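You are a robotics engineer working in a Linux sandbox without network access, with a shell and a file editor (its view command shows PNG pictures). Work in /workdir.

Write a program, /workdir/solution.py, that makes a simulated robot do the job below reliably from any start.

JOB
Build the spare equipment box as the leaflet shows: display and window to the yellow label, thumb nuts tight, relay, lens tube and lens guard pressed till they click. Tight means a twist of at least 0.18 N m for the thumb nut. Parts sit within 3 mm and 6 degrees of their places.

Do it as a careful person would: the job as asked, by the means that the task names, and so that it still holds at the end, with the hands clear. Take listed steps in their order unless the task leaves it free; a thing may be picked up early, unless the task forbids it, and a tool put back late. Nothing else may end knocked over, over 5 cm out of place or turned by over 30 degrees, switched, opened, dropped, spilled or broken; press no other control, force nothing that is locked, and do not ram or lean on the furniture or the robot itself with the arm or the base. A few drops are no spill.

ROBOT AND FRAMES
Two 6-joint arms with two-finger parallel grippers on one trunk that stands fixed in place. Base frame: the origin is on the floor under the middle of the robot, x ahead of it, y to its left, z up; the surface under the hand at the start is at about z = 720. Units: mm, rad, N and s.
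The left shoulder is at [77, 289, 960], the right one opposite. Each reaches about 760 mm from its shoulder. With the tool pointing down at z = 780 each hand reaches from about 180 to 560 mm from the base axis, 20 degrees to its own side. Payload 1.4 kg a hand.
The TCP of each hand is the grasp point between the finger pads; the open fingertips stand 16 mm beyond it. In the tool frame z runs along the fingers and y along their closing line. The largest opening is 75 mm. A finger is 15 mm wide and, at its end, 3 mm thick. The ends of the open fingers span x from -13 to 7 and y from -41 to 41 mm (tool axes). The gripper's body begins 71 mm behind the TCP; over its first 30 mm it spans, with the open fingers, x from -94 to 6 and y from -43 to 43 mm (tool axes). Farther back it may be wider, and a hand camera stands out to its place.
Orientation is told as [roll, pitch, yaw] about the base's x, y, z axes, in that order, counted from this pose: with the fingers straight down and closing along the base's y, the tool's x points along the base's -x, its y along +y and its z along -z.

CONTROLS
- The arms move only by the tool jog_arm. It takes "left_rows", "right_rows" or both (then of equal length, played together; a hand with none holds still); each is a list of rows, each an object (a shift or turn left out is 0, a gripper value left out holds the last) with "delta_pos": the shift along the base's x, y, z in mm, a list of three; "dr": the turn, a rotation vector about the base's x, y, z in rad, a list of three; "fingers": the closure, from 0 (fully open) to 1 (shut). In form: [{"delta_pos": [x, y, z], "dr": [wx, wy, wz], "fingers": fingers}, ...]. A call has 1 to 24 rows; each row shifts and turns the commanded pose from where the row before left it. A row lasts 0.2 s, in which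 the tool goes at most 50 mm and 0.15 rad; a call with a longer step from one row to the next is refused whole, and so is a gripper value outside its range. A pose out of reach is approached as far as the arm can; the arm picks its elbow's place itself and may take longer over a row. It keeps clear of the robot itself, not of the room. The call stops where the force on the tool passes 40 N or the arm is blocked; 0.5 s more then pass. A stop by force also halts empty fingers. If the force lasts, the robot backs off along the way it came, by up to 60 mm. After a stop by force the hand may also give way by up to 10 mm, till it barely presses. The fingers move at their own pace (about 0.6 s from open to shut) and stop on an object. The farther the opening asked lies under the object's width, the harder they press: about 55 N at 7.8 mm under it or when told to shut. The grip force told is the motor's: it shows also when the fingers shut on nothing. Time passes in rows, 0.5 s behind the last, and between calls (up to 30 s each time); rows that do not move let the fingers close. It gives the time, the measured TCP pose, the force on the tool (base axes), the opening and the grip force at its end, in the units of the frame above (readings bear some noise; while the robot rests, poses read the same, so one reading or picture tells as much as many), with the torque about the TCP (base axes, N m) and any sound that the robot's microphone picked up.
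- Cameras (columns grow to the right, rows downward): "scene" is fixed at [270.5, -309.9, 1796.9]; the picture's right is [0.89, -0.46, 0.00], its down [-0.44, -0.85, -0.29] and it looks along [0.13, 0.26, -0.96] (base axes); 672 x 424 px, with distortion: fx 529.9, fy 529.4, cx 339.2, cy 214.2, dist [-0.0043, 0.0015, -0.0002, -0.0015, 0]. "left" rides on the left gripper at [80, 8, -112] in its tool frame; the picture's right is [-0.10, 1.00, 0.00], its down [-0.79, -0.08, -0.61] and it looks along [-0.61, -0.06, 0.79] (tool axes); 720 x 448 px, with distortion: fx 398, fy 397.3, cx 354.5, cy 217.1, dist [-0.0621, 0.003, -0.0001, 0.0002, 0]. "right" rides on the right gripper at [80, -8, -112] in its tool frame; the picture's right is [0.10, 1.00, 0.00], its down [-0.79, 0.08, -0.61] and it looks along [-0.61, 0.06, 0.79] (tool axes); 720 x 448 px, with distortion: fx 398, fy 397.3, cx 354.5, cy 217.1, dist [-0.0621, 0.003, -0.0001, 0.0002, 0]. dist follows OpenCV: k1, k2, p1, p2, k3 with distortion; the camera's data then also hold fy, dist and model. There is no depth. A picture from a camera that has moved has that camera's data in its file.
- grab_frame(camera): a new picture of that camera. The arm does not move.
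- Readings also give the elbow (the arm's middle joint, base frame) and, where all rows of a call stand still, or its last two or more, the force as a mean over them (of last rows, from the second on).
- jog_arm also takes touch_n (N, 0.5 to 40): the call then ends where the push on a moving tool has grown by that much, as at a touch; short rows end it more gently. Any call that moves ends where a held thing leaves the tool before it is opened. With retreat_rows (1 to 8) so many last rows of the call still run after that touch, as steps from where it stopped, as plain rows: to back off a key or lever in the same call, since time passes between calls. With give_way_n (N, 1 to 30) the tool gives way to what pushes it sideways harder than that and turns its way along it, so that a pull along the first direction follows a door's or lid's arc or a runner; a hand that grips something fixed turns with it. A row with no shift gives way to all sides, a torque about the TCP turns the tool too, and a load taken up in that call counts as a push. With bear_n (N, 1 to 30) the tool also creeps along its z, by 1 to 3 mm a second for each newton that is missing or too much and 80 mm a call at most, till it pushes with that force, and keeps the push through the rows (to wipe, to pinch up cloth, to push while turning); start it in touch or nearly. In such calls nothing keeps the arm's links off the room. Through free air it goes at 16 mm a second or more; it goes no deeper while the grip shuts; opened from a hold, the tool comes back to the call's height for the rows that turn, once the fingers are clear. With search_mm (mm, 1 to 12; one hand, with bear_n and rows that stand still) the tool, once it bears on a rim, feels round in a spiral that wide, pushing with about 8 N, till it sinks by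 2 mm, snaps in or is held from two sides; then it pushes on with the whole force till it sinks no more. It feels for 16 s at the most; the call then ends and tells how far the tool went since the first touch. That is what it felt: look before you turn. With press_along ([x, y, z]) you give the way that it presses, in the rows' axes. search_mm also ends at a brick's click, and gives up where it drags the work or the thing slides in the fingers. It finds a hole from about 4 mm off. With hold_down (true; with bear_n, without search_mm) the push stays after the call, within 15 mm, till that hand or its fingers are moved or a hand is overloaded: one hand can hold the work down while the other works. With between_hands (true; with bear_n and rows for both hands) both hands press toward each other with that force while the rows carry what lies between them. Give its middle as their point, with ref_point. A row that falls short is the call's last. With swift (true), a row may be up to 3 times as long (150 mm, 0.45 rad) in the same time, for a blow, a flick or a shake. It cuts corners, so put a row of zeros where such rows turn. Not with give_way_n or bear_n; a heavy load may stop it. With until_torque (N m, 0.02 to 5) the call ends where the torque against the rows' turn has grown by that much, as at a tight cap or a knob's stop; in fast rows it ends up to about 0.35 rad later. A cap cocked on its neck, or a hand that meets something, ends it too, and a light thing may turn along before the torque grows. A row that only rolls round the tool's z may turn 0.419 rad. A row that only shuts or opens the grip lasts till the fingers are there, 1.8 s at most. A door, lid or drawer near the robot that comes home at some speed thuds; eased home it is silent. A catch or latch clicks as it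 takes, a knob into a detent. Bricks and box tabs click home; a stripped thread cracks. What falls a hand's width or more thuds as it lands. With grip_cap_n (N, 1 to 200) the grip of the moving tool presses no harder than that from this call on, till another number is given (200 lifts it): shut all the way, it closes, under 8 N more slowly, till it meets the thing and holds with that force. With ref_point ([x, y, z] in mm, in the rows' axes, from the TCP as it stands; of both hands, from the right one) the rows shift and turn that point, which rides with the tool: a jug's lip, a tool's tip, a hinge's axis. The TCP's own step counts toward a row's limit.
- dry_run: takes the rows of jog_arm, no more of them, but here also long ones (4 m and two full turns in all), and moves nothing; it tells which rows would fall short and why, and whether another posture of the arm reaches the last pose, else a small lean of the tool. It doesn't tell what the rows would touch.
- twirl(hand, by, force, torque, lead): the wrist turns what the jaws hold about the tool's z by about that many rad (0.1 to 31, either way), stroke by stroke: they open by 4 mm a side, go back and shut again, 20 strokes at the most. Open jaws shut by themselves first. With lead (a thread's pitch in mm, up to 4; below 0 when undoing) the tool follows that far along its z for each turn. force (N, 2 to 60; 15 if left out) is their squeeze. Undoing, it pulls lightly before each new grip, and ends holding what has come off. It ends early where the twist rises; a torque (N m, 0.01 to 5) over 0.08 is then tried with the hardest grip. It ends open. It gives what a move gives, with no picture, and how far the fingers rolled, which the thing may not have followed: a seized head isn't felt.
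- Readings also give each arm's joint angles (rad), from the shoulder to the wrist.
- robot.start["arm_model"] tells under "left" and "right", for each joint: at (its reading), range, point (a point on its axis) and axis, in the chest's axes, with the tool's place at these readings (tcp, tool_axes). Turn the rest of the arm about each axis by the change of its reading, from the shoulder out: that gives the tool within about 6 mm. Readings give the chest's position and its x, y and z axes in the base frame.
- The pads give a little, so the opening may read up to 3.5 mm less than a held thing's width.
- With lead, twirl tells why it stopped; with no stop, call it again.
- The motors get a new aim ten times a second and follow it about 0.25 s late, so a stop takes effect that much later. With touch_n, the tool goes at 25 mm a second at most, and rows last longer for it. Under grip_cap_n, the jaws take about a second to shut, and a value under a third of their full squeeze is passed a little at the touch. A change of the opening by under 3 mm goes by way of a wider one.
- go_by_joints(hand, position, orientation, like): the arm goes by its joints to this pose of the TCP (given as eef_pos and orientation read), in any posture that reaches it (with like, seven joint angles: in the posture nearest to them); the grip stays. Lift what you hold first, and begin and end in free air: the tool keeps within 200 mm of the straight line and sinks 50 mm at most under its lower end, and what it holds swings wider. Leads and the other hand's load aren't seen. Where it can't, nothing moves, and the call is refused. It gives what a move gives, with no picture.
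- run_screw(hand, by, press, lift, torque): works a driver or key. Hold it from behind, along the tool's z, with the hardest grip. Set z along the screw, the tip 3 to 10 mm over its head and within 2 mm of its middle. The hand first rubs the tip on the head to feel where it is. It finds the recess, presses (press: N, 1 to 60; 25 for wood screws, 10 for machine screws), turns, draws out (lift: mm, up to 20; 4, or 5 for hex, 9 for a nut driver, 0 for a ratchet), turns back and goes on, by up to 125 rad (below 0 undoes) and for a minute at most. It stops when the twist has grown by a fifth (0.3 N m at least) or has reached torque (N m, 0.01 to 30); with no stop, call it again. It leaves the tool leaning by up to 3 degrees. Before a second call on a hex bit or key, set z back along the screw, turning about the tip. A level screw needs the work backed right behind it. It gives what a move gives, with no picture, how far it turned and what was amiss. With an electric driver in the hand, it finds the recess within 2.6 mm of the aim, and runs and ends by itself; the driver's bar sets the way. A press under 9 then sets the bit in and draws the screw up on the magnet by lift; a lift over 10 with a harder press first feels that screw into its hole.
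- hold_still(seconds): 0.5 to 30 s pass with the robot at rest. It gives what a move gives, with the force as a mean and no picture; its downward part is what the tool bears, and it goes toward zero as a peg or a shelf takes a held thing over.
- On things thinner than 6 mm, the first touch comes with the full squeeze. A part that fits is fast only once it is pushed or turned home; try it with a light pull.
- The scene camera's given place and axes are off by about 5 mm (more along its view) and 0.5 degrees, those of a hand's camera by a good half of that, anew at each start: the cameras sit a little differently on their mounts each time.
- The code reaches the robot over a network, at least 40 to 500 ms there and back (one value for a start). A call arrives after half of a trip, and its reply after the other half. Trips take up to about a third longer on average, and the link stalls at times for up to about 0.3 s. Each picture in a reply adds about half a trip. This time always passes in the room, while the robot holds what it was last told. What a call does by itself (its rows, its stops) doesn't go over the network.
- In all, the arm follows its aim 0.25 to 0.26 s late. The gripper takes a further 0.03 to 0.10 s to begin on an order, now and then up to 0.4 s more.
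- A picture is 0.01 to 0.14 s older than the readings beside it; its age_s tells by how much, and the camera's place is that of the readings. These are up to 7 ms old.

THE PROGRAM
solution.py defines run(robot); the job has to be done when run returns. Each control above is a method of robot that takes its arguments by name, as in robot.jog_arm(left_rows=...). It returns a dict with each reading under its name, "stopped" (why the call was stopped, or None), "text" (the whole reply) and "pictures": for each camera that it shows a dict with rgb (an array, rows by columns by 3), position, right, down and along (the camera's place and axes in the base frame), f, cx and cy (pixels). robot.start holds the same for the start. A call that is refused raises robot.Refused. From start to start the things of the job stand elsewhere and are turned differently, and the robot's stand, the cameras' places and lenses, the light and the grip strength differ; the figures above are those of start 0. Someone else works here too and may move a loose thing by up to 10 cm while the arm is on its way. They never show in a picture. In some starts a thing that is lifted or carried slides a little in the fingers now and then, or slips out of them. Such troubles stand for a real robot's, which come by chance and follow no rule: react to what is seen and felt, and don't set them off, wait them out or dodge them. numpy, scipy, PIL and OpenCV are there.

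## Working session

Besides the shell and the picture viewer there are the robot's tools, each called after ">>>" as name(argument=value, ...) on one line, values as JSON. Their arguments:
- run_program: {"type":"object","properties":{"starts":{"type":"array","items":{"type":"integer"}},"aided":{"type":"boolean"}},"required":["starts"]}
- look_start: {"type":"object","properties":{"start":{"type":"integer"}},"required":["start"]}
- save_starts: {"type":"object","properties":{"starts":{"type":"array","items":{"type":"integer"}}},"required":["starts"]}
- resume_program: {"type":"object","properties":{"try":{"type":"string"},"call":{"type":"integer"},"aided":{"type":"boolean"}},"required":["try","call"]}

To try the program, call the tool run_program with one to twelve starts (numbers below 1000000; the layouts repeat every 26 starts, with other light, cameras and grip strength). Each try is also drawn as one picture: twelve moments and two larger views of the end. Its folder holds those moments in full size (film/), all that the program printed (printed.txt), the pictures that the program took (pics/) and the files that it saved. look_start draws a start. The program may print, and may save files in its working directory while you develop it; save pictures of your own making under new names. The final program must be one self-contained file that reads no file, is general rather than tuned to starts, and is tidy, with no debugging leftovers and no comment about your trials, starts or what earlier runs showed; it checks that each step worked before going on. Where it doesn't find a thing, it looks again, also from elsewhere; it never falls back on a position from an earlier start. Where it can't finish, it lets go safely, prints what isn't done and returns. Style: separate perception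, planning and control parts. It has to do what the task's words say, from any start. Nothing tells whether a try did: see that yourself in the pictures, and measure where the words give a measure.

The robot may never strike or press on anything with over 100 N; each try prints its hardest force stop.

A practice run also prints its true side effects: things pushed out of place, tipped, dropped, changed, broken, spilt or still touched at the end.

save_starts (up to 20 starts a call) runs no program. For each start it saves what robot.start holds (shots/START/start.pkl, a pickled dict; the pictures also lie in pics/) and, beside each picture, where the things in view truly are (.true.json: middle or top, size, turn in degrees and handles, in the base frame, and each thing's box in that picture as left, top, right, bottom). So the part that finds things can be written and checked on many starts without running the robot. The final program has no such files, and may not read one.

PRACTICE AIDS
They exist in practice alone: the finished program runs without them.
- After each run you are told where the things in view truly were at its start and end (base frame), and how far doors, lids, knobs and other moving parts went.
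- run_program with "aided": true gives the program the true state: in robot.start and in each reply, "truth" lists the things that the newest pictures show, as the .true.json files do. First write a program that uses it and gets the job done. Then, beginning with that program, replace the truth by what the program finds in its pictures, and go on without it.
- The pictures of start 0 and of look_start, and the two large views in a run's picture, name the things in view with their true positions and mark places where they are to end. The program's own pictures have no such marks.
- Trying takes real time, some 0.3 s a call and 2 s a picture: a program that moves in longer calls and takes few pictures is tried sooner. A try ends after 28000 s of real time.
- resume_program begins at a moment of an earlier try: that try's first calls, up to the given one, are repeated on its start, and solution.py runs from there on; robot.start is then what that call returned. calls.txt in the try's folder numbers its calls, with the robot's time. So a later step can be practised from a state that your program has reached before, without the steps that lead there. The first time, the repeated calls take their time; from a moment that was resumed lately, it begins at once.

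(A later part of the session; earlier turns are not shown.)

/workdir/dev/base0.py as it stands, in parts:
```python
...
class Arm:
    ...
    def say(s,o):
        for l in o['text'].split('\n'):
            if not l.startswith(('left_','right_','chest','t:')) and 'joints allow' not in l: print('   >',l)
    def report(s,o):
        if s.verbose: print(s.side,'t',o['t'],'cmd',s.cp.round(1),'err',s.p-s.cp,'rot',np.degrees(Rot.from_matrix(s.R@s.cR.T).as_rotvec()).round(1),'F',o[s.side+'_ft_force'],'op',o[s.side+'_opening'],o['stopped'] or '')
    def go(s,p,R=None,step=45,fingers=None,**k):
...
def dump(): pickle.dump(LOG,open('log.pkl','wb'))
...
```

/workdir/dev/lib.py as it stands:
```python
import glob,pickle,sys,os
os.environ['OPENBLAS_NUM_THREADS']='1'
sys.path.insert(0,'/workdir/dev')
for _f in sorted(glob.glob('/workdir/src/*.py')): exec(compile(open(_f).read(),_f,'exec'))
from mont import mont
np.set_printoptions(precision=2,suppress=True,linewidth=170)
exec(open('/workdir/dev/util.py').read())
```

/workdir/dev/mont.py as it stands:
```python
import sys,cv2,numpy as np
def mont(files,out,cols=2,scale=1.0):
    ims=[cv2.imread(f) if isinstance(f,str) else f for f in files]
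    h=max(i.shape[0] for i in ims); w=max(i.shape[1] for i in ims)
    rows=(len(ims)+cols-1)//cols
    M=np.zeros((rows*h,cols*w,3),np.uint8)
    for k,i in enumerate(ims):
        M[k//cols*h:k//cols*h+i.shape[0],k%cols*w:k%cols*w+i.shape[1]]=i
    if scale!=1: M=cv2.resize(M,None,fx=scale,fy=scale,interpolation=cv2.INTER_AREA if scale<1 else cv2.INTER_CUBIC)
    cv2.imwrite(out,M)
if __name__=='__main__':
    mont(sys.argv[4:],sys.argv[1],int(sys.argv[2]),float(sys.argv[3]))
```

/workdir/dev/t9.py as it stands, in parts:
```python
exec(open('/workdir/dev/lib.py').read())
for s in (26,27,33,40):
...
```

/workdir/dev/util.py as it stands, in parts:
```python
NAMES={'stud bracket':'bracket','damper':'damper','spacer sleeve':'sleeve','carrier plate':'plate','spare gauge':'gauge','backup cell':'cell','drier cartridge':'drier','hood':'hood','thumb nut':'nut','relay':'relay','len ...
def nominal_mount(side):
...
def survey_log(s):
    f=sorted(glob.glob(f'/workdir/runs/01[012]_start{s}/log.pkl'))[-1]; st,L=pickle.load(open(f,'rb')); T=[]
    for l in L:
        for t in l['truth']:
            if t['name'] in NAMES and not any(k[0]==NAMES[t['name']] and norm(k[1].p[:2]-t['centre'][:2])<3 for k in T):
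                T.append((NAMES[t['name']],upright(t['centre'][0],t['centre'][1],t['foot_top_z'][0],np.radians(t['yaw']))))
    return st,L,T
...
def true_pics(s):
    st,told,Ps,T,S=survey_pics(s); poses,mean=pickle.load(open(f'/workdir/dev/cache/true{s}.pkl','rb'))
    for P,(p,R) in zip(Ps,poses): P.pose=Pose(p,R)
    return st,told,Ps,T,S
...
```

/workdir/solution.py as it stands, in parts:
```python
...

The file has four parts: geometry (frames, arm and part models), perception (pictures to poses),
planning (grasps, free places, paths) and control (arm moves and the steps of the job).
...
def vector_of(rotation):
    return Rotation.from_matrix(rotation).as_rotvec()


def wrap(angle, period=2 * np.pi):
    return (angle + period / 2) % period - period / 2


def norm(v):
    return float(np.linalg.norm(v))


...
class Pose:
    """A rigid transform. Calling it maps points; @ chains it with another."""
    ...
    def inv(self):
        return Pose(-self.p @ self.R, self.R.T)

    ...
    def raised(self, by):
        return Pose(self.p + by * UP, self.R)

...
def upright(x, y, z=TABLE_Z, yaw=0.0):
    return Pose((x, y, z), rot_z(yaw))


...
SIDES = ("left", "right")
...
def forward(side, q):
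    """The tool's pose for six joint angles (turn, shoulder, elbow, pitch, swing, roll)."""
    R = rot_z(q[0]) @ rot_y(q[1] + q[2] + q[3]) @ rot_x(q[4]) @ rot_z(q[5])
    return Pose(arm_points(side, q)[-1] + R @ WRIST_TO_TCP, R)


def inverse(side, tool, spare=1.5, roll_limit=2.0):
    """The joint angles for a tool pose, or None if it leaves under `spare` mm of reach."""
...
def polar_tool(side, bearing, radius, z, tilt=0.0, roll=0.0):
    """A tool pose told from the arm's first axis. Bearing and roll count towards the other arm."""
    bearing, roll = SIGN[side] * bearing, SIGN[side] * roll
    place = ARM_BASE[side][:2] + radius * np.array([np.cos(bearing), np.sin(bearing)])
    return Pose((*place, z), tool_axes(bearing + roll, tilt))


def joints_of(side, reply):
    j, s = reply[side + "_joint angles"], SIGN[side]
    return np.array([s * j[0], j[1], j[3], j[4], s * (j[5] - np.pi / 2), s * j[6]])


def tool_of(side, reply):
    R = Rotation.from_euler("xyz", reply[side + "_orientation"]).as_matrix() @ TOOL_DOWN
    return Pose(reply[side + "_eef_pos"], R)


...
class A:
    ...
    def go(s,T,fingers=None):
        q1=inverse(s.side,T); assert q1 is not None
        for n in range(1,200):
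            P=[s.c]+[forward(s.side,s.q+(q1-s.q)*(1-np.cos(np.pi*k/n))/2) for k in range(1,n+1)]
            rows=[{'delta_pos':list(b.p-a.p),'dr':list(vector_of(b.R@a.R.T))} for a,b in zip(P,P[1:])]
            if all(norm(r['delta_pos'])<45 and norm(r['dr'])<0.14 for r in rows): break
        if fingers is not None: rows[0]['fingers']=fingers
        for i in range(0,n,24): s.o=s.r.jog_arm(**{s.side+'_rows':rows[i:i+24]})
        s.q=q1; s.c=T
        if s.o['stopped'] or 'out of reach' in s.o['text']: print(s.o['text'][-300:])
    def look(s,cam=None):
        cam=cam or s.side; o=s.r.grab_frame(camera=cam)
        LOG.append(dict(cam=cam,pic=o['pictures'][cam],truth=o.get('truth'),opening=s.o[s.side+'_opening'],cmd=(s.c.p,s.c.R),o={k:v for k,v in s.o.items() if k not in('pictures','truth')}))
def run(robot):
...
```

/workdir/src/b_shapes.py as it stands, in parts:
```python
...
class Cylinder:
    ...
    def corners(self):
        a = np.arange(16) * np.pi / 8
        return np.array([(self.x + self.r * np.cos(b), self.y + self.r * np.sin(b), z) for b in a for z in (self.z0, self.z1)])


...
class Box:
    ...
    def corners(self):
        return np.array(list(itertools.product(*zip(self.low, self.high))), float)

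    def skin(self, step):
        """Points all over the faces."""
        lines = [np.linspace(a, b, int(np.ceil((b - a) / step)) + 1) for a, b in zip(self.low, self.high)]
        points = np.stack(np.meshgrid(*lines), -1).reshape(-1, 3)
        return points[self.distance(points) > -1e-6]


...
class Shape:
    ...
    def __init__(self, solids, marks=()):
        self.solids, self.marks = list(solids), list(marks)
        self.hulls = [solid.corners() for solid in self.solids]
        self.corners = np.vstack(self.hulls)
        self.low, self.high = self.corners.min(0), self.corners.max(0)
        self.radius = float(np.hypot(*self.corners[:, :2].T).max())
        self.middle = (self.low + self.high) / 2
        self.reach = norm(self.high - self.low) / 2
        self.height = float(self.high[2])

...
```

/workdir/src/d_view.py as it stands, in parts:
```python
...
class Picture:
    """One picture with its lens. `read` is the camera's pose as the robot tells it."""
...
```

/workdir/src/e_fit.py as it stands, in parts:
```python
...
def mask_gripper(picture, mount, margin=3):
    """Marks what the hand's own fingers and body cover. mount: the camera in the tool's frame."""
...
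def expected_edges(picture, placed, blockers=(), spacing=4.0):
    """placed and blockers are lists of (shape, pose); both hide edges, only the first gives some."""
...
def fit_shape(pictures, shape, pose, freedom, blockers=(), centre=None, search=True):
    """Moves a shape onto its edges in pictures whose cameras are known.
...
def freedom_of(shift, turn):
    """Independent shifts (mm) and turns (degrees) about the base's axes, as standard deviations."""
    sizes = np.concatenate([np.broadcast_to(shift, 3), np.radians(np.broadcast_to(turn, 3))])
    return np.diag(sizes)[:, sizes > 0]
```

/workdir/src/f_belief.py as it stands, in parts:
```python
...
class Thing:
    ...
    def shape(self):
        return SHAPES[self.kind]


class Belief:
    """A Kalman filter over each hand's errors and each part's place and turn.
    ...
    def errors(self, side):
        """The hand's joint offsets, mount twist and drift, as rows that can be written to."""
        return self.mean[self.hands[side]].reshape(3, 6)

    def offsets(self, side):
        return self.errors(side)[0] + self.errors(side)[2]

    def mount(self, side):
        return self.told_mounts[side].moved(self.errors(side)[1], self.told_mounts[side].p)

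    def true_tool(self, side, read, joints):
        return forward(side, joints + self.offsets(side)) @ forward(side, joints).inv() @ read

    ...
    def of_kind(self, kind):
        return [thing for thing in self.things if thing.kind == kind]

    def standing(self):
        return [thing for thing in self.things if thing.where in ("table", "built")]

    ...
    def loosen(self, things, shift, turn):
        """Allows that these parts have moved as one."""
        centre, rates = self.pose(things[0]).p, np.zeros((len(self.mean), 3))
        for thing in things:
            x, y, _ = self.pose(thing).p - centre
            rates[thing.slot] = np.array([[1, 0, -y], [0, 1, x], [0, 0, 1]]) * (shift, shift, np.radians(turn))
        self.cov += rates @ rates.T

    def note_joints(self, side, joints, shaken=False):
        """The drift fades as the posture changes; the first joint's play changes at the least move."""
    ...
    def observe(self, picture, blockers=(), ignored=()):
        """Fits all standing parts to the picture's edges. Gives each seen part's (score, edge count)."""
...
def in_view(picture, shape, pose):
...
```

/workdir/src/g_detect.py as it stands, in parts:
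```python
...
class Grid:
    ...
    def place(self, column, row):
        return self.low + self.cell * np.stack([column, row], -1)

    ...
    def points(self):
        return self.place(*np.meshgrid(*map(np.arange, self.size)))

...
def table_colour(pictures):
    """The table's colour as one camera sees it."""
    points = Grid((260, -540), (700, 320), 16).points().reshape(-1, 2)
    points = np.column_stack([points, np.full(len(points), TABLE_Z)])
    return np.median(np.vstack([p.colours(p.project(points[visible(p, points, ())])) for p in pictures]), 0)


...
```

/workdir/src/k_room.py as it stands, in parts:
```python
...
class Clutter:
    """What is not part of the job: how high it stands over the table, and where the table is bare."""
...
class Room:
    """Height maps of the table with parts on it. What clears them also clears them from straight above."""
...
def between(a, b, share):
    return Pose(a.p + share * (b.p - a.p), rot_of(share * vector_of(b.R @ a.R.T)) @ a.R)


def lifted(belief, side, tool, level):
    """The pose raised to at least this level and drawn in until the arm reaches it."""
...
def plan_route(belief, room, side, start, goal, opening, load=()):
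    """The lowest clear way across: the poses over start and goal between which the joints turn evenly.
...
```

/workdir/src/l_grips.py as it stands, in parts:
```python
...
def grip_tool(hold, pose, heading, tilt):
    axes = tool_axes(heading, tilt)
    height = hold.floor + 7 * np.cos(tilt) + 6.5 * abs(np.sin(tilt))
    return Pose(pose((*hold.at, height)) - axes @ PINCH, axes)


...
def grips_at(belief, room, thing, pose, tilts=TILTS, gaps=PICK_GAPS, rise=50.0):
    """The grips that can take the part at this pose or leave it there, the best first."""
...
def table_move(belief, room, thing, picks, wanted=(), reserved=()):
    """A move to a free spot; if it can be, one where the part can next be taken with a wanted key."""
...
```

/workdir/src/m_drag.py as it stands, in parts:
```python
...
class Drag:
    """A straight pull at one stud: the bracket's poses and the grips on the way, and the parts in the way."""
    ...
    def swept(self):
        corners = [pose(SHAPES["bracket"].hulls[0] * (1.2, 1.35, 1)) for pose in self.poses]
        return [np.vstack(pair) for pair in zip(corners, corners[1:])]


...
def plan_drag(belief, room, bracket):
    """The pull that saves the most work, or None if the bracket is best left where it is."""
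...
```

```bash
cd /workdir && cat > src/p_hand.py <<'E'
# ======================================================================================
# Control: one hand
# ======================================================================================

ROWS_PER_CALL = 24
# The longest step of a row: mm, rad.
FAST, CARRY, NEAR, SLOW = (45.0, 0.14), (32.0, 0.1), (16.0, 0.06), (4.0, 0.02)


class Trouble(Exception):
    """A step did not go as planned."""


def paced(path, pace):
    """Poses along path(0 to 1) that start and end softly and keep within the pace."""
    poses = [path(share) for share in np.linspace(0, 1, 9)]
    steps = max(max(norm(b.p - a.p) / pace[0], norm(vector_of(b.R @ a.R.T)) / pace[1]) for a, b in zip(poses, poses[1:]))
    count = int(8 * 1.4 * steps) + 1
    times = np.arange(1, count + 1) / count
    return [path(share) for share in 0.3 * times + 0.7 * (1 - np.cos(np.pi * times)) / 2]


class Hand:
    """Moves one arm. It is given true poses and works out the readings that belong to them."""

    def __init__(self, robot, side, belief):
        self.robot, self.side, self.belief = robot, side, belief
        self.thing = self.seen_load = None
        self.take(robot.start)
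        self.command, self.parked = self.read, False

    def take(self, reply):
        self.read, self.joints = tool_of(self.side, reply), joints_of(self.side, reply)
        self.opening = reply[self.side + "_opening"]
        self.belief.note_joints(self.side, self.joints)

    @property
    def tool(self):
        return self.belief.true_tool(self.side, self.read, self.joints)

    @property
    def load(self):
        """The held part's pose in the tool's frame."""
        return self.belief.mount(self.side) @ self.seen_load

    def reading_for(self, tool):
        q = inverse(self.side, tool)
        if q is None:
            return self.read @ self.tool.inv() @ tool
        return forward(self.side, q - self.belief.offsets(self.side))

    def call(self, control, **arguments):
        """Runs one of the robot's own controls, after which the command is where the tool stands."""
        reply = getattr(self.robot, control)(**arguments)
        self.take(reply)
        self.command, self.parked = self.read, False
        return reply

    def play(self, readings, fingers=None, **options):
        """Plays a row for each reading. Gives the last reply."""
        poses = [self.command, *readings]
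        rows = [{"delta_pos": (b.p - a.p).tolist(), "dr": vector_of(b.R @ a.R.T).tolist()} for a, b in zip(poses, poses[1:])]
        if fingers is not None:
            rows[0]["fingers"] = float(np.clip(1 - fingers / FULL_OPENING, 0, 1))
        for first in range(0, len(rows), ROWS_PER_CALL):
            reply = self.call("jog_arm", **{self.side + "_rows": rows[first:first + ROWS_PER_CALL]}, **options)
            if reply["stopped"] or "out of reach" in reply["text"]:
                return reply
        if "bear_n" not in options:
            self.command = poses[-1]
        return reply

    def line(self, start, tool, pace):
        """The readings for a straight move from the reading `start` to the true pose `tool`."""
        q = inverse(self.side, start)
        first = self.belief.true_tool(self.side, start, self.joints if q is None else q)
        return paced(lambda share: self.reading_for(between(first, tool, share)), pace)

    def swing(self, start, tool, pace):
        """The readings for a move in which the joints turn evenly."""
        a, b = inverse(self.side, start), inverse(self.side, self.reading_for(tool))
        if a is None or b is None:
            return self.line(start, tool, pace)
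        return paced(lambda share: forward(self.side, a + share * (b - a)), pace)

    def glide(self, readings, fingers=None):
        """A move through free air."""
        reply = self.play(readings, fingers)
        if reply["stopped"]:
            raise Trouble(f"the {self.side} hand was stopped: {reply['stopped']}")

    def move(self, tool, pace=NEAR, fingers=None):
        self.glide(self.line(self.command, tool, pace), fingers)

    def nudge(self, tool):
        """A small move that also makes up for how far the arm trails its command."""
        wanted = self.reading_for(tool)
        goal = Pose(self.command.p + wanted.p - self.read.p, wanted.R @ self.read.R.T @ self.command.R)
        self.glide(paced(functools.partial(between, self.command, goal), SLOW))

    def travel(self, ends, goal, fingers=None):
        """Up to the first end, across to the second and down to the goal."""
        pace = CARRY if self.thing else FAST
        readings = self.line(self.command, ends[0], pace)
        readings += self.swing(readings[-1], ends[1], pace)
        self.glide(readings + self.line(readings[-1], goal, pace), fingers)

    def set_fingers(self, opening, **options):
        return self.play([self.command] * 2, opening, **options)

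    def picture(self):
        data = self.robot.grab_frame(camera=self.side)["pictures"][self.side]
        picture = Picture(data, self.side, self.opening, self.joints)
        mask_gripper(picture, self.belief.mount(self.side))
        self.belief.aim(picture)
        return picture


E
cat > src/r_builder.py <<'E'
# ======================================================================================
# Control: taking and leaving parts
# ======================================================================================

PARK = (-0.9, 250, 980)


def told_mounts(start):
    return {side: tool_of(side, start).inv() @ Picture(start["pictures"][side], side).read for side in SIDES}


class Worker:
    """Both hands and what they know of the table."""

    def __init__(self, robot):
        self.belief = Belief(told_mounts(robot.start))
        self.hands = {side: Hand(robot, side, self.belief) for side in SIDES}
        self.clutter, self.table_colours = None, {}

    def one(self, kind):
        return self.belief.of_kind(kind)[0]

    def room(self, without=None):
        return Room(self.clutter, {thing: self.belief.pose(thing) for thing in self.belief.standing() if thing is not without})

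    def travel(self, hand, goal, opening=None):
        for other in self.hands.values():
            if other is not hand and not other.parked:
                self.park(other)
        self.cross(hand, goal, opening)

    def cross(self, hand, goal, opening=None):
        load = hand.load(hand.thing.shape.skin) if hand.thing else ()
        ends = plan_route(self.belief, self.room(), hand.side, hand.tool, goal, max(hand.opening, opening or 0), load)
        if ends is None:
            raise Trouble("there is no clear way for the arm")
        hand.travel(ends, goal, opening)

    def park(self, hand):
        self.cross(hand, polar_tool(hand.side, *PARK))
        hand.parked = True

    def look(self, hand):
        """Takes a picture and learns from it. Gives how well each standing part showed."""
        picture = hand.picture()
        picture.table = self.table_colours.get(hand.side)
        held = [(hand.thing.shape, picture.pose @ hand.seen_load)] if hand.thing else []
        scores = self.belief.observe(picture, held)
        if hand.thing:
            self.follow_load(hand, picture)
        return picture, scores

    def follow_load(self, hand, picture):
        pose, axes = picture.pose @ hand.seen_load, np.kron(np.eye(2), picture.tool.R)
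        centre = picture.tool(PINCH)
        fit = fit_shape([picture], hand.thing.shape, pose, axes @ freedom_of((0.3, 0.3, 0.3), (0.2, 0.5, 0.2)), centre=centre, search=False)
        return fit

    def grip_pose(self, thing, grip, planned):
        pose = self.belief.pose(thing)
        turn = 0.0 if grip.hold.across is None else wrap(pose.yaw - planned.yaw)
        return grip_tool(grip.hold, pose, grip.heading + turn, grip.tilt)

    def reach_for(self, thing, grip):
        """Brings the open fingers round a part, looking on the way."""
        hand, planned = self.hands[grip.side], self.belief.pose(thing)
        above = thing.shape.height - grip.hold.floor + 4
        self.travel(hand, lifted(self.belief, hand.side, grip.tool, grip.tool.p[2] + above + 30), grip.opening)
        for height in (above, 0):
            _, scores = self.look(hand)
            if scores.get(thing, (0, 0))[0] < 0.3:
                raise Trouble(f"the {thing.kind} is not where it was")
            hand.move(self.grip_pose(thing, grip, planned).raised(height))
        return hand

    def pick(self, thing, grip):
        hand = self.reach_for(thing, grip)
        self.look(hand)
        hand.set_fingers(0)
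        if abs(hand.opening - grip.hold.width + 1) > 4:
            raise Trouble(f"the fingers missed the {thing.kind}")
        self.belief.loosen([thing], 1.5, 1.5)
        picture, _ = self.look(hand)
        hand.thing, hand.seen_load, thing.where = thing, picture.pose.inv() @ self.belief.pose(thing), "held"
        hand.move(hand.tool.raised(20))
        return hand

    def release(self, hand, opening, where):
        thing, pose = hand.thing, hand.tool @ hand.load
        hand.set_fingers(opening)
        hand.thing = None
        return thing, pose

    def tool_for(self, hand, pose):
        return pose @ hand.load.inv()

    def put_down(self, move):
        hand = self.hands[move.pick.side]
        self.travel(hand, self.tool_for(hand, move.pose.raised(20)))
        self.look(hand)
        hand.move(self.tool_for(hand, move.pose.raised(3)))
        hand.move(self.tool_for(hand, move.pose.raised(-1.5)), SLOW)
        thing, pose = self.release(hand, move.place.opening, "table")
        self.belief.put(thing, upright(*pose.p[:2], yaw=pose.yaw))
        hand.move(hand.tool.raised(thing.shape.height - move.pick.hold.floor + 15))
        self.look(hand)

    def carry(self, move):
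        self.pick(move.thing, move.pick)
        self.put_down(move)

    def clear_away(self, thing, reserved=()):
        room = self.room(thing)
        grips = grips_at(self.belief, room, thing, self.belief.pose(thing))
        move = table_move(self.belief, room, thing, grips, reserved=reserved)
        if move:
            self.carry(move)
        elif grips and grips[0].blockers:
            self.clear_away(next(iter(grips[0].blockers)), reserved)
        else:
            raise Trouble(f"the {thing.kind} can't be moved")

    def draw_bracket(self):
        bracket = self.one("bracket")
        for _ in range(5):
            drag = plan_drag(self.belief, self.room(bracket), bracket)
            if drag is None:
                return
            for thing in sorted(drag.blockers, key=lambda t: self.belief.pose(t).p[0]):
                self.clear_away(thing, drag.swept())
            self.pull(bracket, drag)

    def pull(self, bracket, drag):
        hand = self.reach_for(bracket, drag.grips[0])
        hand.set_fingers(0, grip_cap_n=18)
        readings = [hand.command]
        for grip in drag.grips[1:]:
            goal = hand.reading_for(grip.tool)
            readings += [between(readings[-1], goal, share) for share in (0.5, 1)]
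        hand.glide(readings[1:])
        hand.nudge(drag.grips[-1].tool)
        hand.move(hand.tool, SLOW)
        hand.set_fingers(drag.grips[-1].opening, grip_cap_n=200)
        self.belief.put(bracket, drag.poses[-1], shift=5, turn=6)
        hand.move(hand.tool.raised(90))
        self.look(hand)


E
python - <<'E'
def sub(f,a,b):
    s=open(f).read(); assert s.count(a)==1,(f,a); open(f,'w').write(s.replace(a,b))
sub('/workdir/src/b_shapes.py','''        self.low, self.high = self.corners.min(0), self.corners.max(0)
''','''        self.skin = np.vstack([self.corners] + [s.skin(14) for s in self.solids if isinstance(s, Box)])
        self.low, self.high = self.corners.min(0), self.corners.max(0)
''')
E
cat > dev/harness.py <<'E'
# ---------------------------------------------------------------- dev harness
import pickle, io, base64, time, traceback, sys, zlib, os
np.set_printoptions(precision=1,suppress=True,linewidth=200)
NAMES={'stud bracket':'bracket','damper':'damper','spacer sleeve':'sleeve','carrier plate':'plate','spare gauge':'gauge','backup cell':'cell','drier cartridge':'drier','hood':'hood','thumb nut':'nut','relay':'relay','lens tube':'tube','lens guard':'guard'}
class D: calls=0; t=0; truth=[]; out=None; npic=0; t0=time.time(); depth=0; worker=None; last=None; pics=[]
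def note(*a):
    if D.out is None: D.out=open('log.txt','w')
    print(f'[{D.calls} {D.t:.0f}s]'+' '*D.depth,*a,file=D.out,flush=True)
def short(x):
    if isinstance(x,Pose): return f'P({x.p.round(1)} y{np.degrees(x.yaw):.0f})'
    if isinstance(x,Thing): return f'{x.kind}#{x.slot.start//3-12}'
    if isinstance(x,Hand): return x.side
    if isinstance(x,Grip): return f'G({x.side} w{x.hold.width} t{np.degrees(x.tilt):.0f} h{np.degrees(x.heading):.0f} o{x.opening:.0f} c{x.cost:.1f} at{x.tool.p.round()} {[short(b) for b in x.blockers] or ""})'
    if isinstance(x,Move): return f'M({short(x.thing)} {short(x.pick)} -> {short(x.pose)} h{np.degrees(x.place.heading):.0f})'
    if isinstance(x,Drag): return f'Drag({short(x.poses[0])}->{short(x.poses[-1])} {short(x.grips[0])} {[short(b) for b in x.blockers]} c{x.cost:.1f})'
    if isinstance(x,Fit): return f'Fit({short(x.pose)} {x.score:.2f} {x.count})'
    if isinstance(x,float): return f'{x:.2f}'
    if isinstance(x,(list,tuple,set)): return '['+' '.join(short(v) for v in list(x)[:6])+']' if not (len(x) and isinstance(list(x)[0],np.ndarray) and list(x)[0].ndim>1) else '[..]'
    if isinstance(x,dict): return '{'+' '.join(f'{short(k)}:{short(v)}' for k,v in x.items())+'}' if 'text' not in x else 'reply'
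    if isinstance(x,Picture): return 'pic'
    return str(x)[:90]
class Spy:
    def __init__(s,robot): s.robot=robot; s.start=robot.start; s.Refused=robot.Refused
    def __getattr__(s,name):
        def call(**k):
            o=getattr(s.robot,name)(**k); D.calls+=1; D.t=o.get('t',D.t)
            if o.get('truth'): D.truth=o['truth']
            if name=='grab_frame': D.npic+=1; return o
            D.last=o
            side=k.get('hand') or ('left' if 'left_rows' in k else 'right'); rows=k.get(side+'_rows',[])
            extra=[l for l in o['text'].split('\n') if not l.startswith(('left_','right_','chest','t:','truth')) and 'joints allow' not in l]
            note('  ~',name[:5],side[0],len(rows),np.sum([r['delta_pos'] for r in rows],0) if rows else '',{a:(np.round(b,2) if not isinstance(b,str) else b) for a,b in k.items() if 'rows' not in a and a!='hand'} or '',
                 'at',o[side+'_eef_pos'],'F',o[side+'_ft_force'],'op',o[side+'_opening'],o['stopped'] or '',' | '.join(extra)[:500])
            return o
        return call
def trace(cls,*names,result=False):
    for name in names:
        def wrap_(f,name=name):
            def g(self,*a,**k):
                note(name,*[short(x) for x in a],*[f'{n}={short(x)}' for n,x in k.items()]); D.depth+=1
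                try:
                    r=f(self,*a,**k)
                    if result: note('->',short(r))
                    return r
                except Trouble as e: note('TROUBLE',e); raise
                finally: D.depth-=1
            return g
        if hasattr(cls,name): setattr(cls,name,wrap_(getattr(cls,name)))
def overlay(P,placed,col=(0,0,255),im=None):
    if im is None:
        im=cv2.convertScaleAbs(P.rgb[...,::-1].copy(),alpha=1.3)
        im[cv2.morphologyEx(P.free,cv2.MORPH_GRADIENT,np.ones((2,2),np.uint8))>0]=(255,128,0)
    if placed:
        for u in expected_edges(P,placed,spacing=5).pixels: cv2.circle(im,(int(u[0]*16),int(u[1]*16)),9,col,-1,cv2.LINE_AA,4)
    return im
def true_of(thing,B):
    p=B.pose(thing).p; c=[t for t in D.truth if NAMES.get(t['name'])==thing.kind]
    return min(c,key=lambda t:norm(np.array(t['centre'][:2])-p[:2])) if c else None
def patch_look(W):
    f=W.look
    def look(self,hand,*a,**k):
        P,sc=r=f(self,hand,*a,**k); B=self.belief
        placed=B.placed([t for t in B.standing() if in_view(P,t.shape,B.pose(t))])
        if hand.thing: placed.append((hand.thing.shape,P.pose@hand.seen_load))
        os.makedirs('ov',exist_ok=True); cv2.imwrite(f'ov/{D.calls:04d}.jpg',overlay(P,placed),[1,85])
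        with open('looks.pkl','ab') as o: o.write(dumps(dict(call=D.calls,side=hand.side,rgb=cv2.imencode('.png',P.rgb)[1],lens=(P.focal,P.centre,P.dist),read=P.read,pose=P.pose,tool=P.tool,joints=P.joints,opening=P.opening,mean=B.mean.copy(),mount=B.mount(hand.side),
              things=[(t.kind,t.where,B.pose(t)) for t in B.things],held=hand.thing and (hand.thing.kind,hand.seen_load),truth=D.truth,table=P.table)))
        near=sorted(sc,key=lambda t:norm(B.pose(t).p-hand.tool.p))[:4]
        def err(t):
            tr=true_of(t,B); return '' if tr is None else str((B.pose(t).p[:2]-tr['centre'][:2]).round(1))
        note('  look',' '.join(f'{short(t)}:{sc[t][0]:.2f}/{sc[t][1]}{err(t)}' for t in near),'| low:',' '.join(f'{short(t)}:{v[0]:.2f}/{v[1]}' for t,v in sc.items() if v[0]<0.35 and v[1]>15 and t not in near),'tool',hand.tool.p)
        return r
    W.look=look
class Pk(pickle.Pickler):
    def persistent_id(s,o):
        if isinstance(o,Spy): return 'robot'
        if isinstance(o,type) and globals().get(o.__name__) is o and o.__module__==Pose.__module__: return o.__name__
        if isinstance(o,Shape): return 'shape:'+[k for k,v in SHAPES.items() if v is o][0]
def dumps(x):
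    b=io.BytesIO(); Pk(b).dump(x); return b.getvalue()
def load_from(f,robot=None):
    u=pickle.Unpickler(f); u.persistent_load=lambda n: robot if n=='robot' else SHAPES[n[6:]] if n.startswith('shape:') else globals()[n]; return u.load()
def checkpoint(W,tag):
    os.makedirs('ck',exist_ok=True); open(f'ck/{D.calls:04d}_{tag}.z','wb').write(zlib.compress(dumps((W,D.calls)))); note('CHECKPOINT',tag,f'real {time.time()-D.t0:.0f}s cpu {time.process_time():.0f}s pics {D.npic}')
def restore(robot):
    W,D.calls=load_from(io.BytesIO(zlib.decompress(base64.b64decode(RESUME))),robot); return W
E
cat > dev/make.py <<'E'
import sys,glob,base64
# make.py [experiment.py] [checkpoint]
code=''.join(open(f).read() for f in sorted(glob.glob('/workdir/src/*.py')))
if len(sys.argv)>1:
    code+='\nRESUME='+(repr(base64.b64encode(open(sys.argv[2],'rb').read()).decode()) if len(sys.argv)>2 else 'None')+'\n'
    code+=open('/workdir/dev/harness.py').read()+open(sys.argv[1]).read()
open('/workdir/solution.py','w').write(code.rstrip()+'\n'); compile(code,'solution.py','exec')
E
cat > dev/cheat.py <<'E'
VIEWS0=[(0.95,230,980,0,0),(0.15,230,980,0,0),(-0.65,230,980,0,0),(-0.45,380,950,0.25,0),(-0.35,520,900,0.55,0),(0.1,520,900,0.55,0),(0.1,380,950,0.25,0),
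 (0.15,420,910,0.0,1.3),(0.6,380,950,0.25,0),(0.55,520,900,0.55,0),(0.6,420,910,0.0,-1.3),(0.9,330,930,0.3,0.6)]
def stub_clutter():
    H=np.zeros(FLOOR.size[::-1],np.float32); X=FLOOR.points(); x,y=X[...,0],X[...,1]
    H[(x>470)&(x<535)&(y>110)&(y<330)]=10; H[(x>420)&(y>365)]=45; H[(x>735)&(np.abs(y)<270)]=270
    return Clutter(H,(H==0)&(x>212)&(x<800)&(y>-640)&(y<600))
def cheat_survey(W):
    B=W.belief; Ps=[]; T=[]
    for h in W.hands.values(): h.glide(h.swing(h.command,polar_tool(h.side,*PARK),FAST),0)
    for h in W.hands.values():
        for v in VIEWS0:
            h.glide(h.swing(h.command,polar_tool(h.side,*v),FAST)); Ps.append(h.picture())
            for t in D.truth:
                if t['name'] in NAMES and not any(k[0]==NAMES[t['name']] and norm(k[1].p[:2]-t['centre'][:2])<3 for k in T):
                    T.append((NAMES[t['name']],upright(t['centre'][0],t['centre'][1],t['foot_top_z'][0],np.radians(t['yaw']))))
        h.glide(h.swing(h.command,polar_tool(h.side,*PARK),FAST)); h.parked=True
    for n,p in T: B.put([t for t in B.of_kind(n) if t.where=='lost'][0],p,shift=1,turn=1)
    cov0=B.cov.copy(); order=[8,6,10,7,11,0,9,1,3,5,4,2]; order=order+[k+12 for k in order]
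    for rep in range(2):
        B.cov=cov0.copy()
        if rep: B.cov[:36,:36]*=0.5**2
        for k in order:
            P=Ps[k]; B.note_joints(P.camera,P.joints); B.observe(P)
    for side in SIDES: W.table_colours[side]=table_colour([P for P in Ps if P.camera==side])
    W.clutter=stub_clutter()
    note('survey',len(T),[np.degrees(B.errors(s)[0]) for s in SIDES],[B.errors(s)[1,:3] for s in SIDES])
E
cat > dev/t10.py <<'E'
exec(open('/workdir/dev/lib.py').read())
exec(open('/workdir/dev/harness.py').read()); exec(open('/workdir/dev/cheat.py').read())
cl=stub_clutter()
for s in map(int,sys.argv[1:]):
    st,L,T=survey_log(s); B=Belief(told_mounts(st)); B.mean[:36]=pickle.load(open(f'/workdir/dev/cache/true{s}.pkl','rb'))[1][:36]
    for n,p in T: B.put([t for t in B.of_kind(n) if t.where=='lost'][0],p)
    room=lambda w:Room(cl,{t:B.pose(t) for t in B.standing() if t is not w})
    br=B.of_kind('bracket')[0]; t0=time.time(); d=plan_drag(B,room(br),br)
    print(s,len(T),short(d),round(time.time()-t0,1))
    bad=[]
    for t in B.standing():
        if t is br: continue
        g=grips_at(B,room(t),t,B.pose(t))
        if not g or g[0].blockers: bad.append((short(t),B.pose(t).p.round(),short(g[0]) if g else None))
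    for b in bad: print('    ',*b)
E
python dev/t10.py $(seq 26 51)
```

```text
26 21 Drag(P([516. -27. 720.] y-75)->P([ 389.2 -106.8  720. ] y-110) G(right w5 t0 h86 o25 c0.3 at[492. -93. 763.] ) ['sleeve#13', 'gauge#6'] c25.6) 7.0
     tube#10 [477. 263. 720.] None
27 17 Drag(P([500.  33. 720.] y-89)->P([305.   -5.6 720. ] y-134) G(right w5 t10 h34 o25 c0.5 at[460. -26. 764.] ) ['damper#2', 'damper#4'] c11.9) 3.8
     damper#3 [534. 275. 720.] None
28 20 Drag(P([597. -18. 720.] y-145)->P([306.    3.9 720. ] y139) G(right w5 t28 h23 o25 c1.5 at[569. -86. 764.] ) ['nut#18', 'sleeve#13', 'damper#4', 'damper#2', 'drier#9', 'nut#16'] c15.2) 2.7
29 16 Drag(P([616. -40. 720.] y175)->P([305.3  -0.8 720. ] y135) G(right w5 t20 h24 o25 c1.1 at[552. -76. 764.] ) ['cell#8', 'hood#15', 'gauge#6', 'damper#3'] c20.2) 2.2
30 16 Drag(P([ 531. -149.  720.] y-92)->P([296.    7.1 720. ] y-66) G(right w5 t0 h86 o25 c0.4 at[493. -89. 763.] ) ['nut#16', 'drier#9', 'sleeve#14', 'damper#3', 'damper#2'] c18.9) 3.4
31 17 Drag(P([512. -97. 720.] y-93)->P([300.7   0.1 720. ] y-58) G(right w5 t10 h32 o25 c0.5 at[474. -38. 764.] ) ['drier#9', 'sleeve#14', 'sleeve#12', 'damper#3', 'damper#2', 'sleeve#13'] c15.4) 3.3
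32 16 Drag(P([ 561. -114.  720.] y-21)->P([299.4  -2.7 720. ] y-60) G(right w5 t10 h-39 o25 c1.0 at[ 492. -130.  764.] ) ['sleeve#14', 'damper#4', 'damper#3'] c13.0) 2.1
33 16 Drag(P([632. -81. 720.] y-89)->P([305.4  -0.3 720. ] y-45) G(left w5 t41 h-31 o25 c2.1 at[586. -21. 764.] ) ['sleeve#14', 'sleeve#13', 'cell#8', 'sleeve#11'] c23.0) 1.6
     damper#2 [509. 109. 720.] None
     drier#9 [ 720. -114.  720.] G(right w18 t53 h1 o38 c13.1 at[ 713. -114.  749.] ['bracket#0'])
     hood#15 [ 724. -440.  720.] None
34 19 Drag(P([530. -42. 720.] y-90)->P([305.5   0.3 720. ] y-44) G(right w5 t20 h6 o25 c1.3 at[487.  16. 764.] ) ['sleeve#14', 'nut#19', 'damper#2', 'sleeve#11'] c12.9) 2.2
35 18 Drag(P([ 562. -135.  720.] y-88)->P([300.   -1.4 720. ] y-59) G(right w5 t20 h26 o25 c1.1 at[518. -80. 764.] ) ['damper#4', 'sleeve#12', 'hood#15', 'damper#3', 'damper#1'] c23.3) 3.3
     cell#8 [689. -54. 720.] G(right w14 t50 h21 o34 c12.6 at[683. -56. 750.] ['bracket#0'])
     sleeve#11 [789. 160. 720.] None
     nut#16 [ 666. -159.  720.] G(right w25 t35 h13 o45 c11.8 at[ 661. -160.  742.] ['bracket#0'])
36 16 Drag(P([528.  -1. 720.] y-88)->P([ 405.  -122.7  720. ] y-160) G(right w5 t28 h25 o25 c1.5 at[567. -59. 764.] ) ['cell#8', 'gauge#6', 'nut#17'] c25.0) 3.5
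     damper#2 [631. -49. 720.] G(right w20 t35 h24 o40 c11.9 at[627. -51. 741.] ['bracket#0'])
     sleeve#14 [508. 367. 720.] None
37 16 Drag(P([501.  19. 720.] y-90)->P([305.6  -9.  720. ] y-136) G(right w5 t0 h93 o25 c0.3 at[461. -39. 763.] ) ['drier#9', 'damper#3', 'nut#17'] c15.1) 2.2
     sleeve#12 [733. 304. 720.] G(left w14 t56 h0 o34 c12.9 at[726. 304. 757.] ['sleeve#14'])
     nut#16 [592. -52. 720.] G(right w25 t28 h25 o45 c11.5 at[589. -54. 742.] ['bracket#0'])
38 16 Drag(P([608.  13. 720.] y-175)->P([337.9  35.  720. ] y138) G(right w5 t28 h29 o25 c1.5 at[550. -34. 764.] ) ['sleeve#12', 'sleeve#14', 'drier#9', 'damper#3'] c27.2) 4.2
     damper#1 [501. 182. 720.] None
39 16 Drag(P([556. -75. 720.] y-85)->P([303.7   8.5 720. ] y-51) G(right w5 t20 h32 o25 c1.1 at[509. -22. 764.] ) ['damper#2', 'sleeve#14', 'cell#8'] c13.9) 2.2
     damper#4 [483. 128. 720.] None
     gauge#6 [726. -78. 720.] None
     sleeve#13 [732.  77. 720.] None
40 16 Drag(P([530.   8. 720.] y-90)->P([ 392.5 -125.4  720. ] y-164) G(right w5 t28 h26 o25 c1.5 at[567. -52. 764.] ) ['nut#16'] c24.2) 4.5
     damper#3 [644.  24. 720.] G(left w20 t41 h-25 o40 c12.4 at[639.  26. 740.] ['bracket#0'])
41 16 Drag(P([ 534. -160.  720.] y-87)->P([295.    5.6 720. ] y-68) G(right w5 t0 h84 o25 c0.3 at[ 491. -104.  763.] ) ['drier#9', 'damper#2', 'sleeve#13', 'sleeve#12', 'sleeve#11'] c17.5) 2.3
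     damper#3 [472. 143. 720.] None
42 16 Drag(P([560. -32. 720.] y-148)->P([305.8   2.1 720. ] y137) G(right w5 t10 h23 o25 c1.8 at[531. -97. 764.] ) ['sleeve#12', 'cell#8', 'damper#2', 'drier#9'] c10.6) 2.0
     damper#3 [581. 361. 720.] None
43 18 Drag(P([ 632. -134.  720.] y-75)->P([302.    3.3 720. ] y-55) G(right w5 t28 h22 o25 c1.5 at[575. -90. 764.] ) ['sleeve#14', 'drier#9', 'plate#5', 'damper#2', 'sleeve#13', 'damper#3', 'sleeve#11'] c18.0) 3.3
44 21 Drag(P([537.   5. 720.] y-84)->P([ 421.4 -155.   720. ] y-91) G(right w5 t10 h29 o25 c0.9 at[502. -57. 764.] ) ['nut#19', 'damper#4', 'nut#18', 'gauge#6'] c30.3) 5.4
45 17 Drag(P([580. -69. 720.] y90)->P([305.2  -1.3 720. ] y134) G(right w5 t28 h1 o25 c1.8 at[536. -11. 764.] ) ['sleeve#14', 'sleeve#12', 'drier#9', 'gauge#6'] c17.2) 2.0
     damper#2 [504. 229. 720.] None
     damper#4 [ 737. -162.  720.] None
46 16 Drag(P([ 509. -195.  720.] y173)->P([287.2  -4.4 720. ] y102) G(right w5 t10 h11 o25 c0.6 at[ 446. -228.  764.] ) ['damper#2', 'sleeve#13', 'sleeve#12'] c11.6) 2.0
47 18 Drag(P([ 600. -132.  720.] y-180)->P([298.7  -4.1 720. ] y118) G(right w5 t10 h15 o25 c0.5 at[ 541. -172.  764.] ) ['nut#18', 'sleeve#14', 'damper#2', 'sleeve#12', 'sleeve#11'] c19.1) 2.0
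48 21 Drag(P([525. -43. 720.] y-96)->P([305.3  -0.6 720. ] y-45) G(left w5 t20 h-33 o25 c1.1 at[489.  20. 764.] ) ['sleeve#11', 'tube#10', 'damper#3', 'damper#1', 'nut#18'] c15.6) 2.3
     damper#2 [469. 269. 720.] None
49 16 Drag(P([645. -13. 720.] y119)->P([ 397.6 -122.2  720. ] y56) G(right w5 t35 h21 o25 c2.1 at[634. -85. 764.] ) ['nut#17', 'drier#9', 'sleeve#13', 'damper#1'] c23.2) 4.5
     damper#4 [483. 230. 720.] None
50 16 Drag(P([515.  33. 720.] y-98)->P([ 424.7 -179.6  720. ] y-149) G(right w5 t28 h29 o25 c1.5 at[543. -32. 764.] ) ['drier#9', 'gauge#6'] c25.1) 4.8
     damper#2 [629.  72. 720.] G(left w20 t35 h-22 o40 c11.9 at[625.  74. 741.] ['bracket#0'])
51 20 Drag(P([519.  12. 720.] y91)->P([ 402.8 -121.2  720. ] y22) G(right w5 t35 h87 o25 c3.2 at[560. -50. 764.] ) ['nut#19', 'nut#16', 'sleeve#13', 'gauge#6'] c27.7) 6.0
     damper#3 [499. 143. 720.] None
     drier#9 [723. -51. 720.] None
     tube#10 [723. 360. 720.] None
```

```bash
cd /workdir && cat > dev/e1.py <<'E'
exec_cheat=None
E
cat dev/cheat.py > dev/e1.py; cat >> dev/e1.py <<'E'
trace(Worker,'pick','put_down','clear_away','pull','park','reach_for'); patch_look(Worker)
def run(robot):
    robot=Spy(robot)
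    try:
        if RESUME: W=restore(robot)
        else:
            W=Worker(robot); cheat_survey(W); checkpoint(W,'survey')
        W.draw_bracket(); checkpoint(W,'drawn')
    except Exception: note(traceback.format_exc()); print('failed')
E
python dev/make.py dev/e1.py
```

```text
(no output)
```

>>> run_program(starts=[28,34], aided=true)

```text
start 28: the program ran to its end; ended at 259 s after 140 calls; force stops 0; side effects: none; picture: runs/013_start28/film.png
truly, at the start (base frame, mm): stud bracket middle [597.0, -18.0, 771.0], turned -145.0 degrees; damper middle [323.0, 281.0, 727.0], turned 72.0 degrees; spacer sleeve middle [446.0, 238.0, 743.0], turned -166.0 degrees; damper middle [332.0, 14.0, 727.0], turned 136.0 degrees; spacer sleeve middle [483.0, 117.0, 743.0], turned -41.0 degrees; damper middle [372.0, 285.0, 727.0], turned 72.0 degrees; spacer sleeve middle [452.0, 4.0, 743.0], turned -157.0 degrees; damper middle [326.0, -100.0, 727.0], turned 75.0 degrees; spacer sleeve middle [646.0, 136.0, 743.0], turned 175.0 degrees; carrier plate middle [596.0, 250.0, 727.0], turned -94.0 degrees; spare gauge middle [596.0, -362.0, 741.0], turned -98.0 degrees; backup cell middle [537.0, 113.0, 737.0], turned 34.0 degrees; drier cartridge middle [404.0, 46.0, 737.0], turned 73.0 degrees; hood middle [572.0, -215.0, 755.0], turned -174.0 degrees; thumb nut middle [410.0, -9.0, 727.0], turned 175.0 degrees; thumb nut middle [435.0, -159.0, 727.0], turned -21.0 degrees
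truly, at the end (base frame, mm): stud bracket middle [597.0, -18.0, 771.0], turned -145.0 degrees; spacer sleeve middle [446.0, 238.0, 743.0], turned -166.0 degrees; damper middle [356.0, -186.0, 727.0], turned 107.0 degrees; spacer sleeve middle [483.0, 117.0, 743.0], turned -41.0 degrees; spacer sleeve middle [345.0, -246.0, 743.0], turned 120.0 degrees; spacer sleeve middle [646.0, 136.0, 743.0], turned 175.0 degrees; carrier plate middle [596.0, 250.0, 727.0], turned -94.0 degrees; spare gauge middle [596.0, -362.0, 741.0], turned -98.0 degrees; backup cell middle [537.0, 113.0, 737.0], turned 34.0 degrees; drier cartridge middle [396.0, 148.0, 737.0], turned 85.0 degrees; hood middle [572.0, -215.0, 755.0], turned -174.0 degrees; thumb nut middle [419.0, -233.0, 727.0], turned 166.0 degrees; thumb nut middle [435.0, -159.0, 727.0], turned -21.0 degrees; thumb nut middle [431.0, -108.0, 727.0], turned 25.0 degrees; thumb nut middle [523.0, -412.0, 727.0], turned 16.0 degrees; lens tube middle [436.0, 291.0, 732.0], turned -5.0 degrees
failed

start 34: the program ran to its end; ended at 194 s after 119 calls; force stops 0; side effects: none; picture: runs/013_start34/film.png
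truly, at the start (base frame, mm): stud bracket middle [530.0, -42.0, 771.0], turned -90.0 degrees; damper middle [619.0, 88.0, 727.0], turned 91.0 degrees; spacer sleeve middle [395.0, 16.0, 743.0], turned 44.0 degrees; damper middle [392.0, -69.0, 727.0], turned -102.0 degrees; spacer sleeve middle [400.0, 270.0, 743.0], turned -139.0 degrees; damper middle [626.0, -51.0, 727.0], turned 18.0 degrees; spacer sleeve middle [468.0, 144.0, 743.0], turned 178.0 degrees; damper middle [455.0, -182.0, 727.0], turned 33.0 degrees; spacer sleeve middle [449.0, 46.0, 743.0], turned -103.0 degrees; carrier plate middle [603.0, 202.0, 727.0], turned -22.0 degrees; spare gauge middle [272.0, -303.0, 741.0], turned -82.0 degrees; backup cell middle [496.0, -167.0, 737.0], turned -57.0 degrees; drier cartridge middle [390.0, 228.0, 737.0], turned -18.0 degrees; hood middle [664.0, -298.0, 755.0], turned 7.0 degrees; thumb nut middle [674.0, -159.0, 727.0], turned 109.0 degrees; thumb nut middle [301.0, -380.0, 727.0], turned 97.0 degrees
truly, at the end (base frame, mm): stud bracket middle [381.0, -18.0, 771.0], turned -65.0 degrees; damper middle [619.0, 88.0, 727.0], turned 91.0 degrees; spacer sleeve middle [267.0, -140.0, 743.0], turned 39.0 degrees; damper middle [386.0, -200.0, 727.0], turned -120.0 degrees; spacer sleeve middle [400.0, 270.0, 743.0], turned -139.0 degrees; damper middle [626.0, -51.0, 727.0], turned 18.0 degrees; spacer sleeve middle [468.0, 144.0, 743.0], turned 178.0 degrees; damper middle [455.0, -182.0, 727.0], turned 33.0 degrees; spacer sleeve middle [341.0, 185.0, 743.0], turned -80.0 degrees; carrier plate middle [603.0, 202.0, 727.0], turned -22.0 degrees; spare gauge middle [272.0, -303.0, 741.0], turned -82.0 degrees; backup cell middle [496.0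, -167.0, 737.0], turned -57.0 degrees; drier cartridge middle [390.0, 228.0, 737.0], turned -18.0 degrees; hood middle [664.0, -298.0, 755.0], turned 7.0 degrees; thumb nut middle [674.0, -159.0, 727.0], turned 109.0 degrees; thumb nut middle [379.0, -144.0, 727.0], turned 71.0 degrees
```

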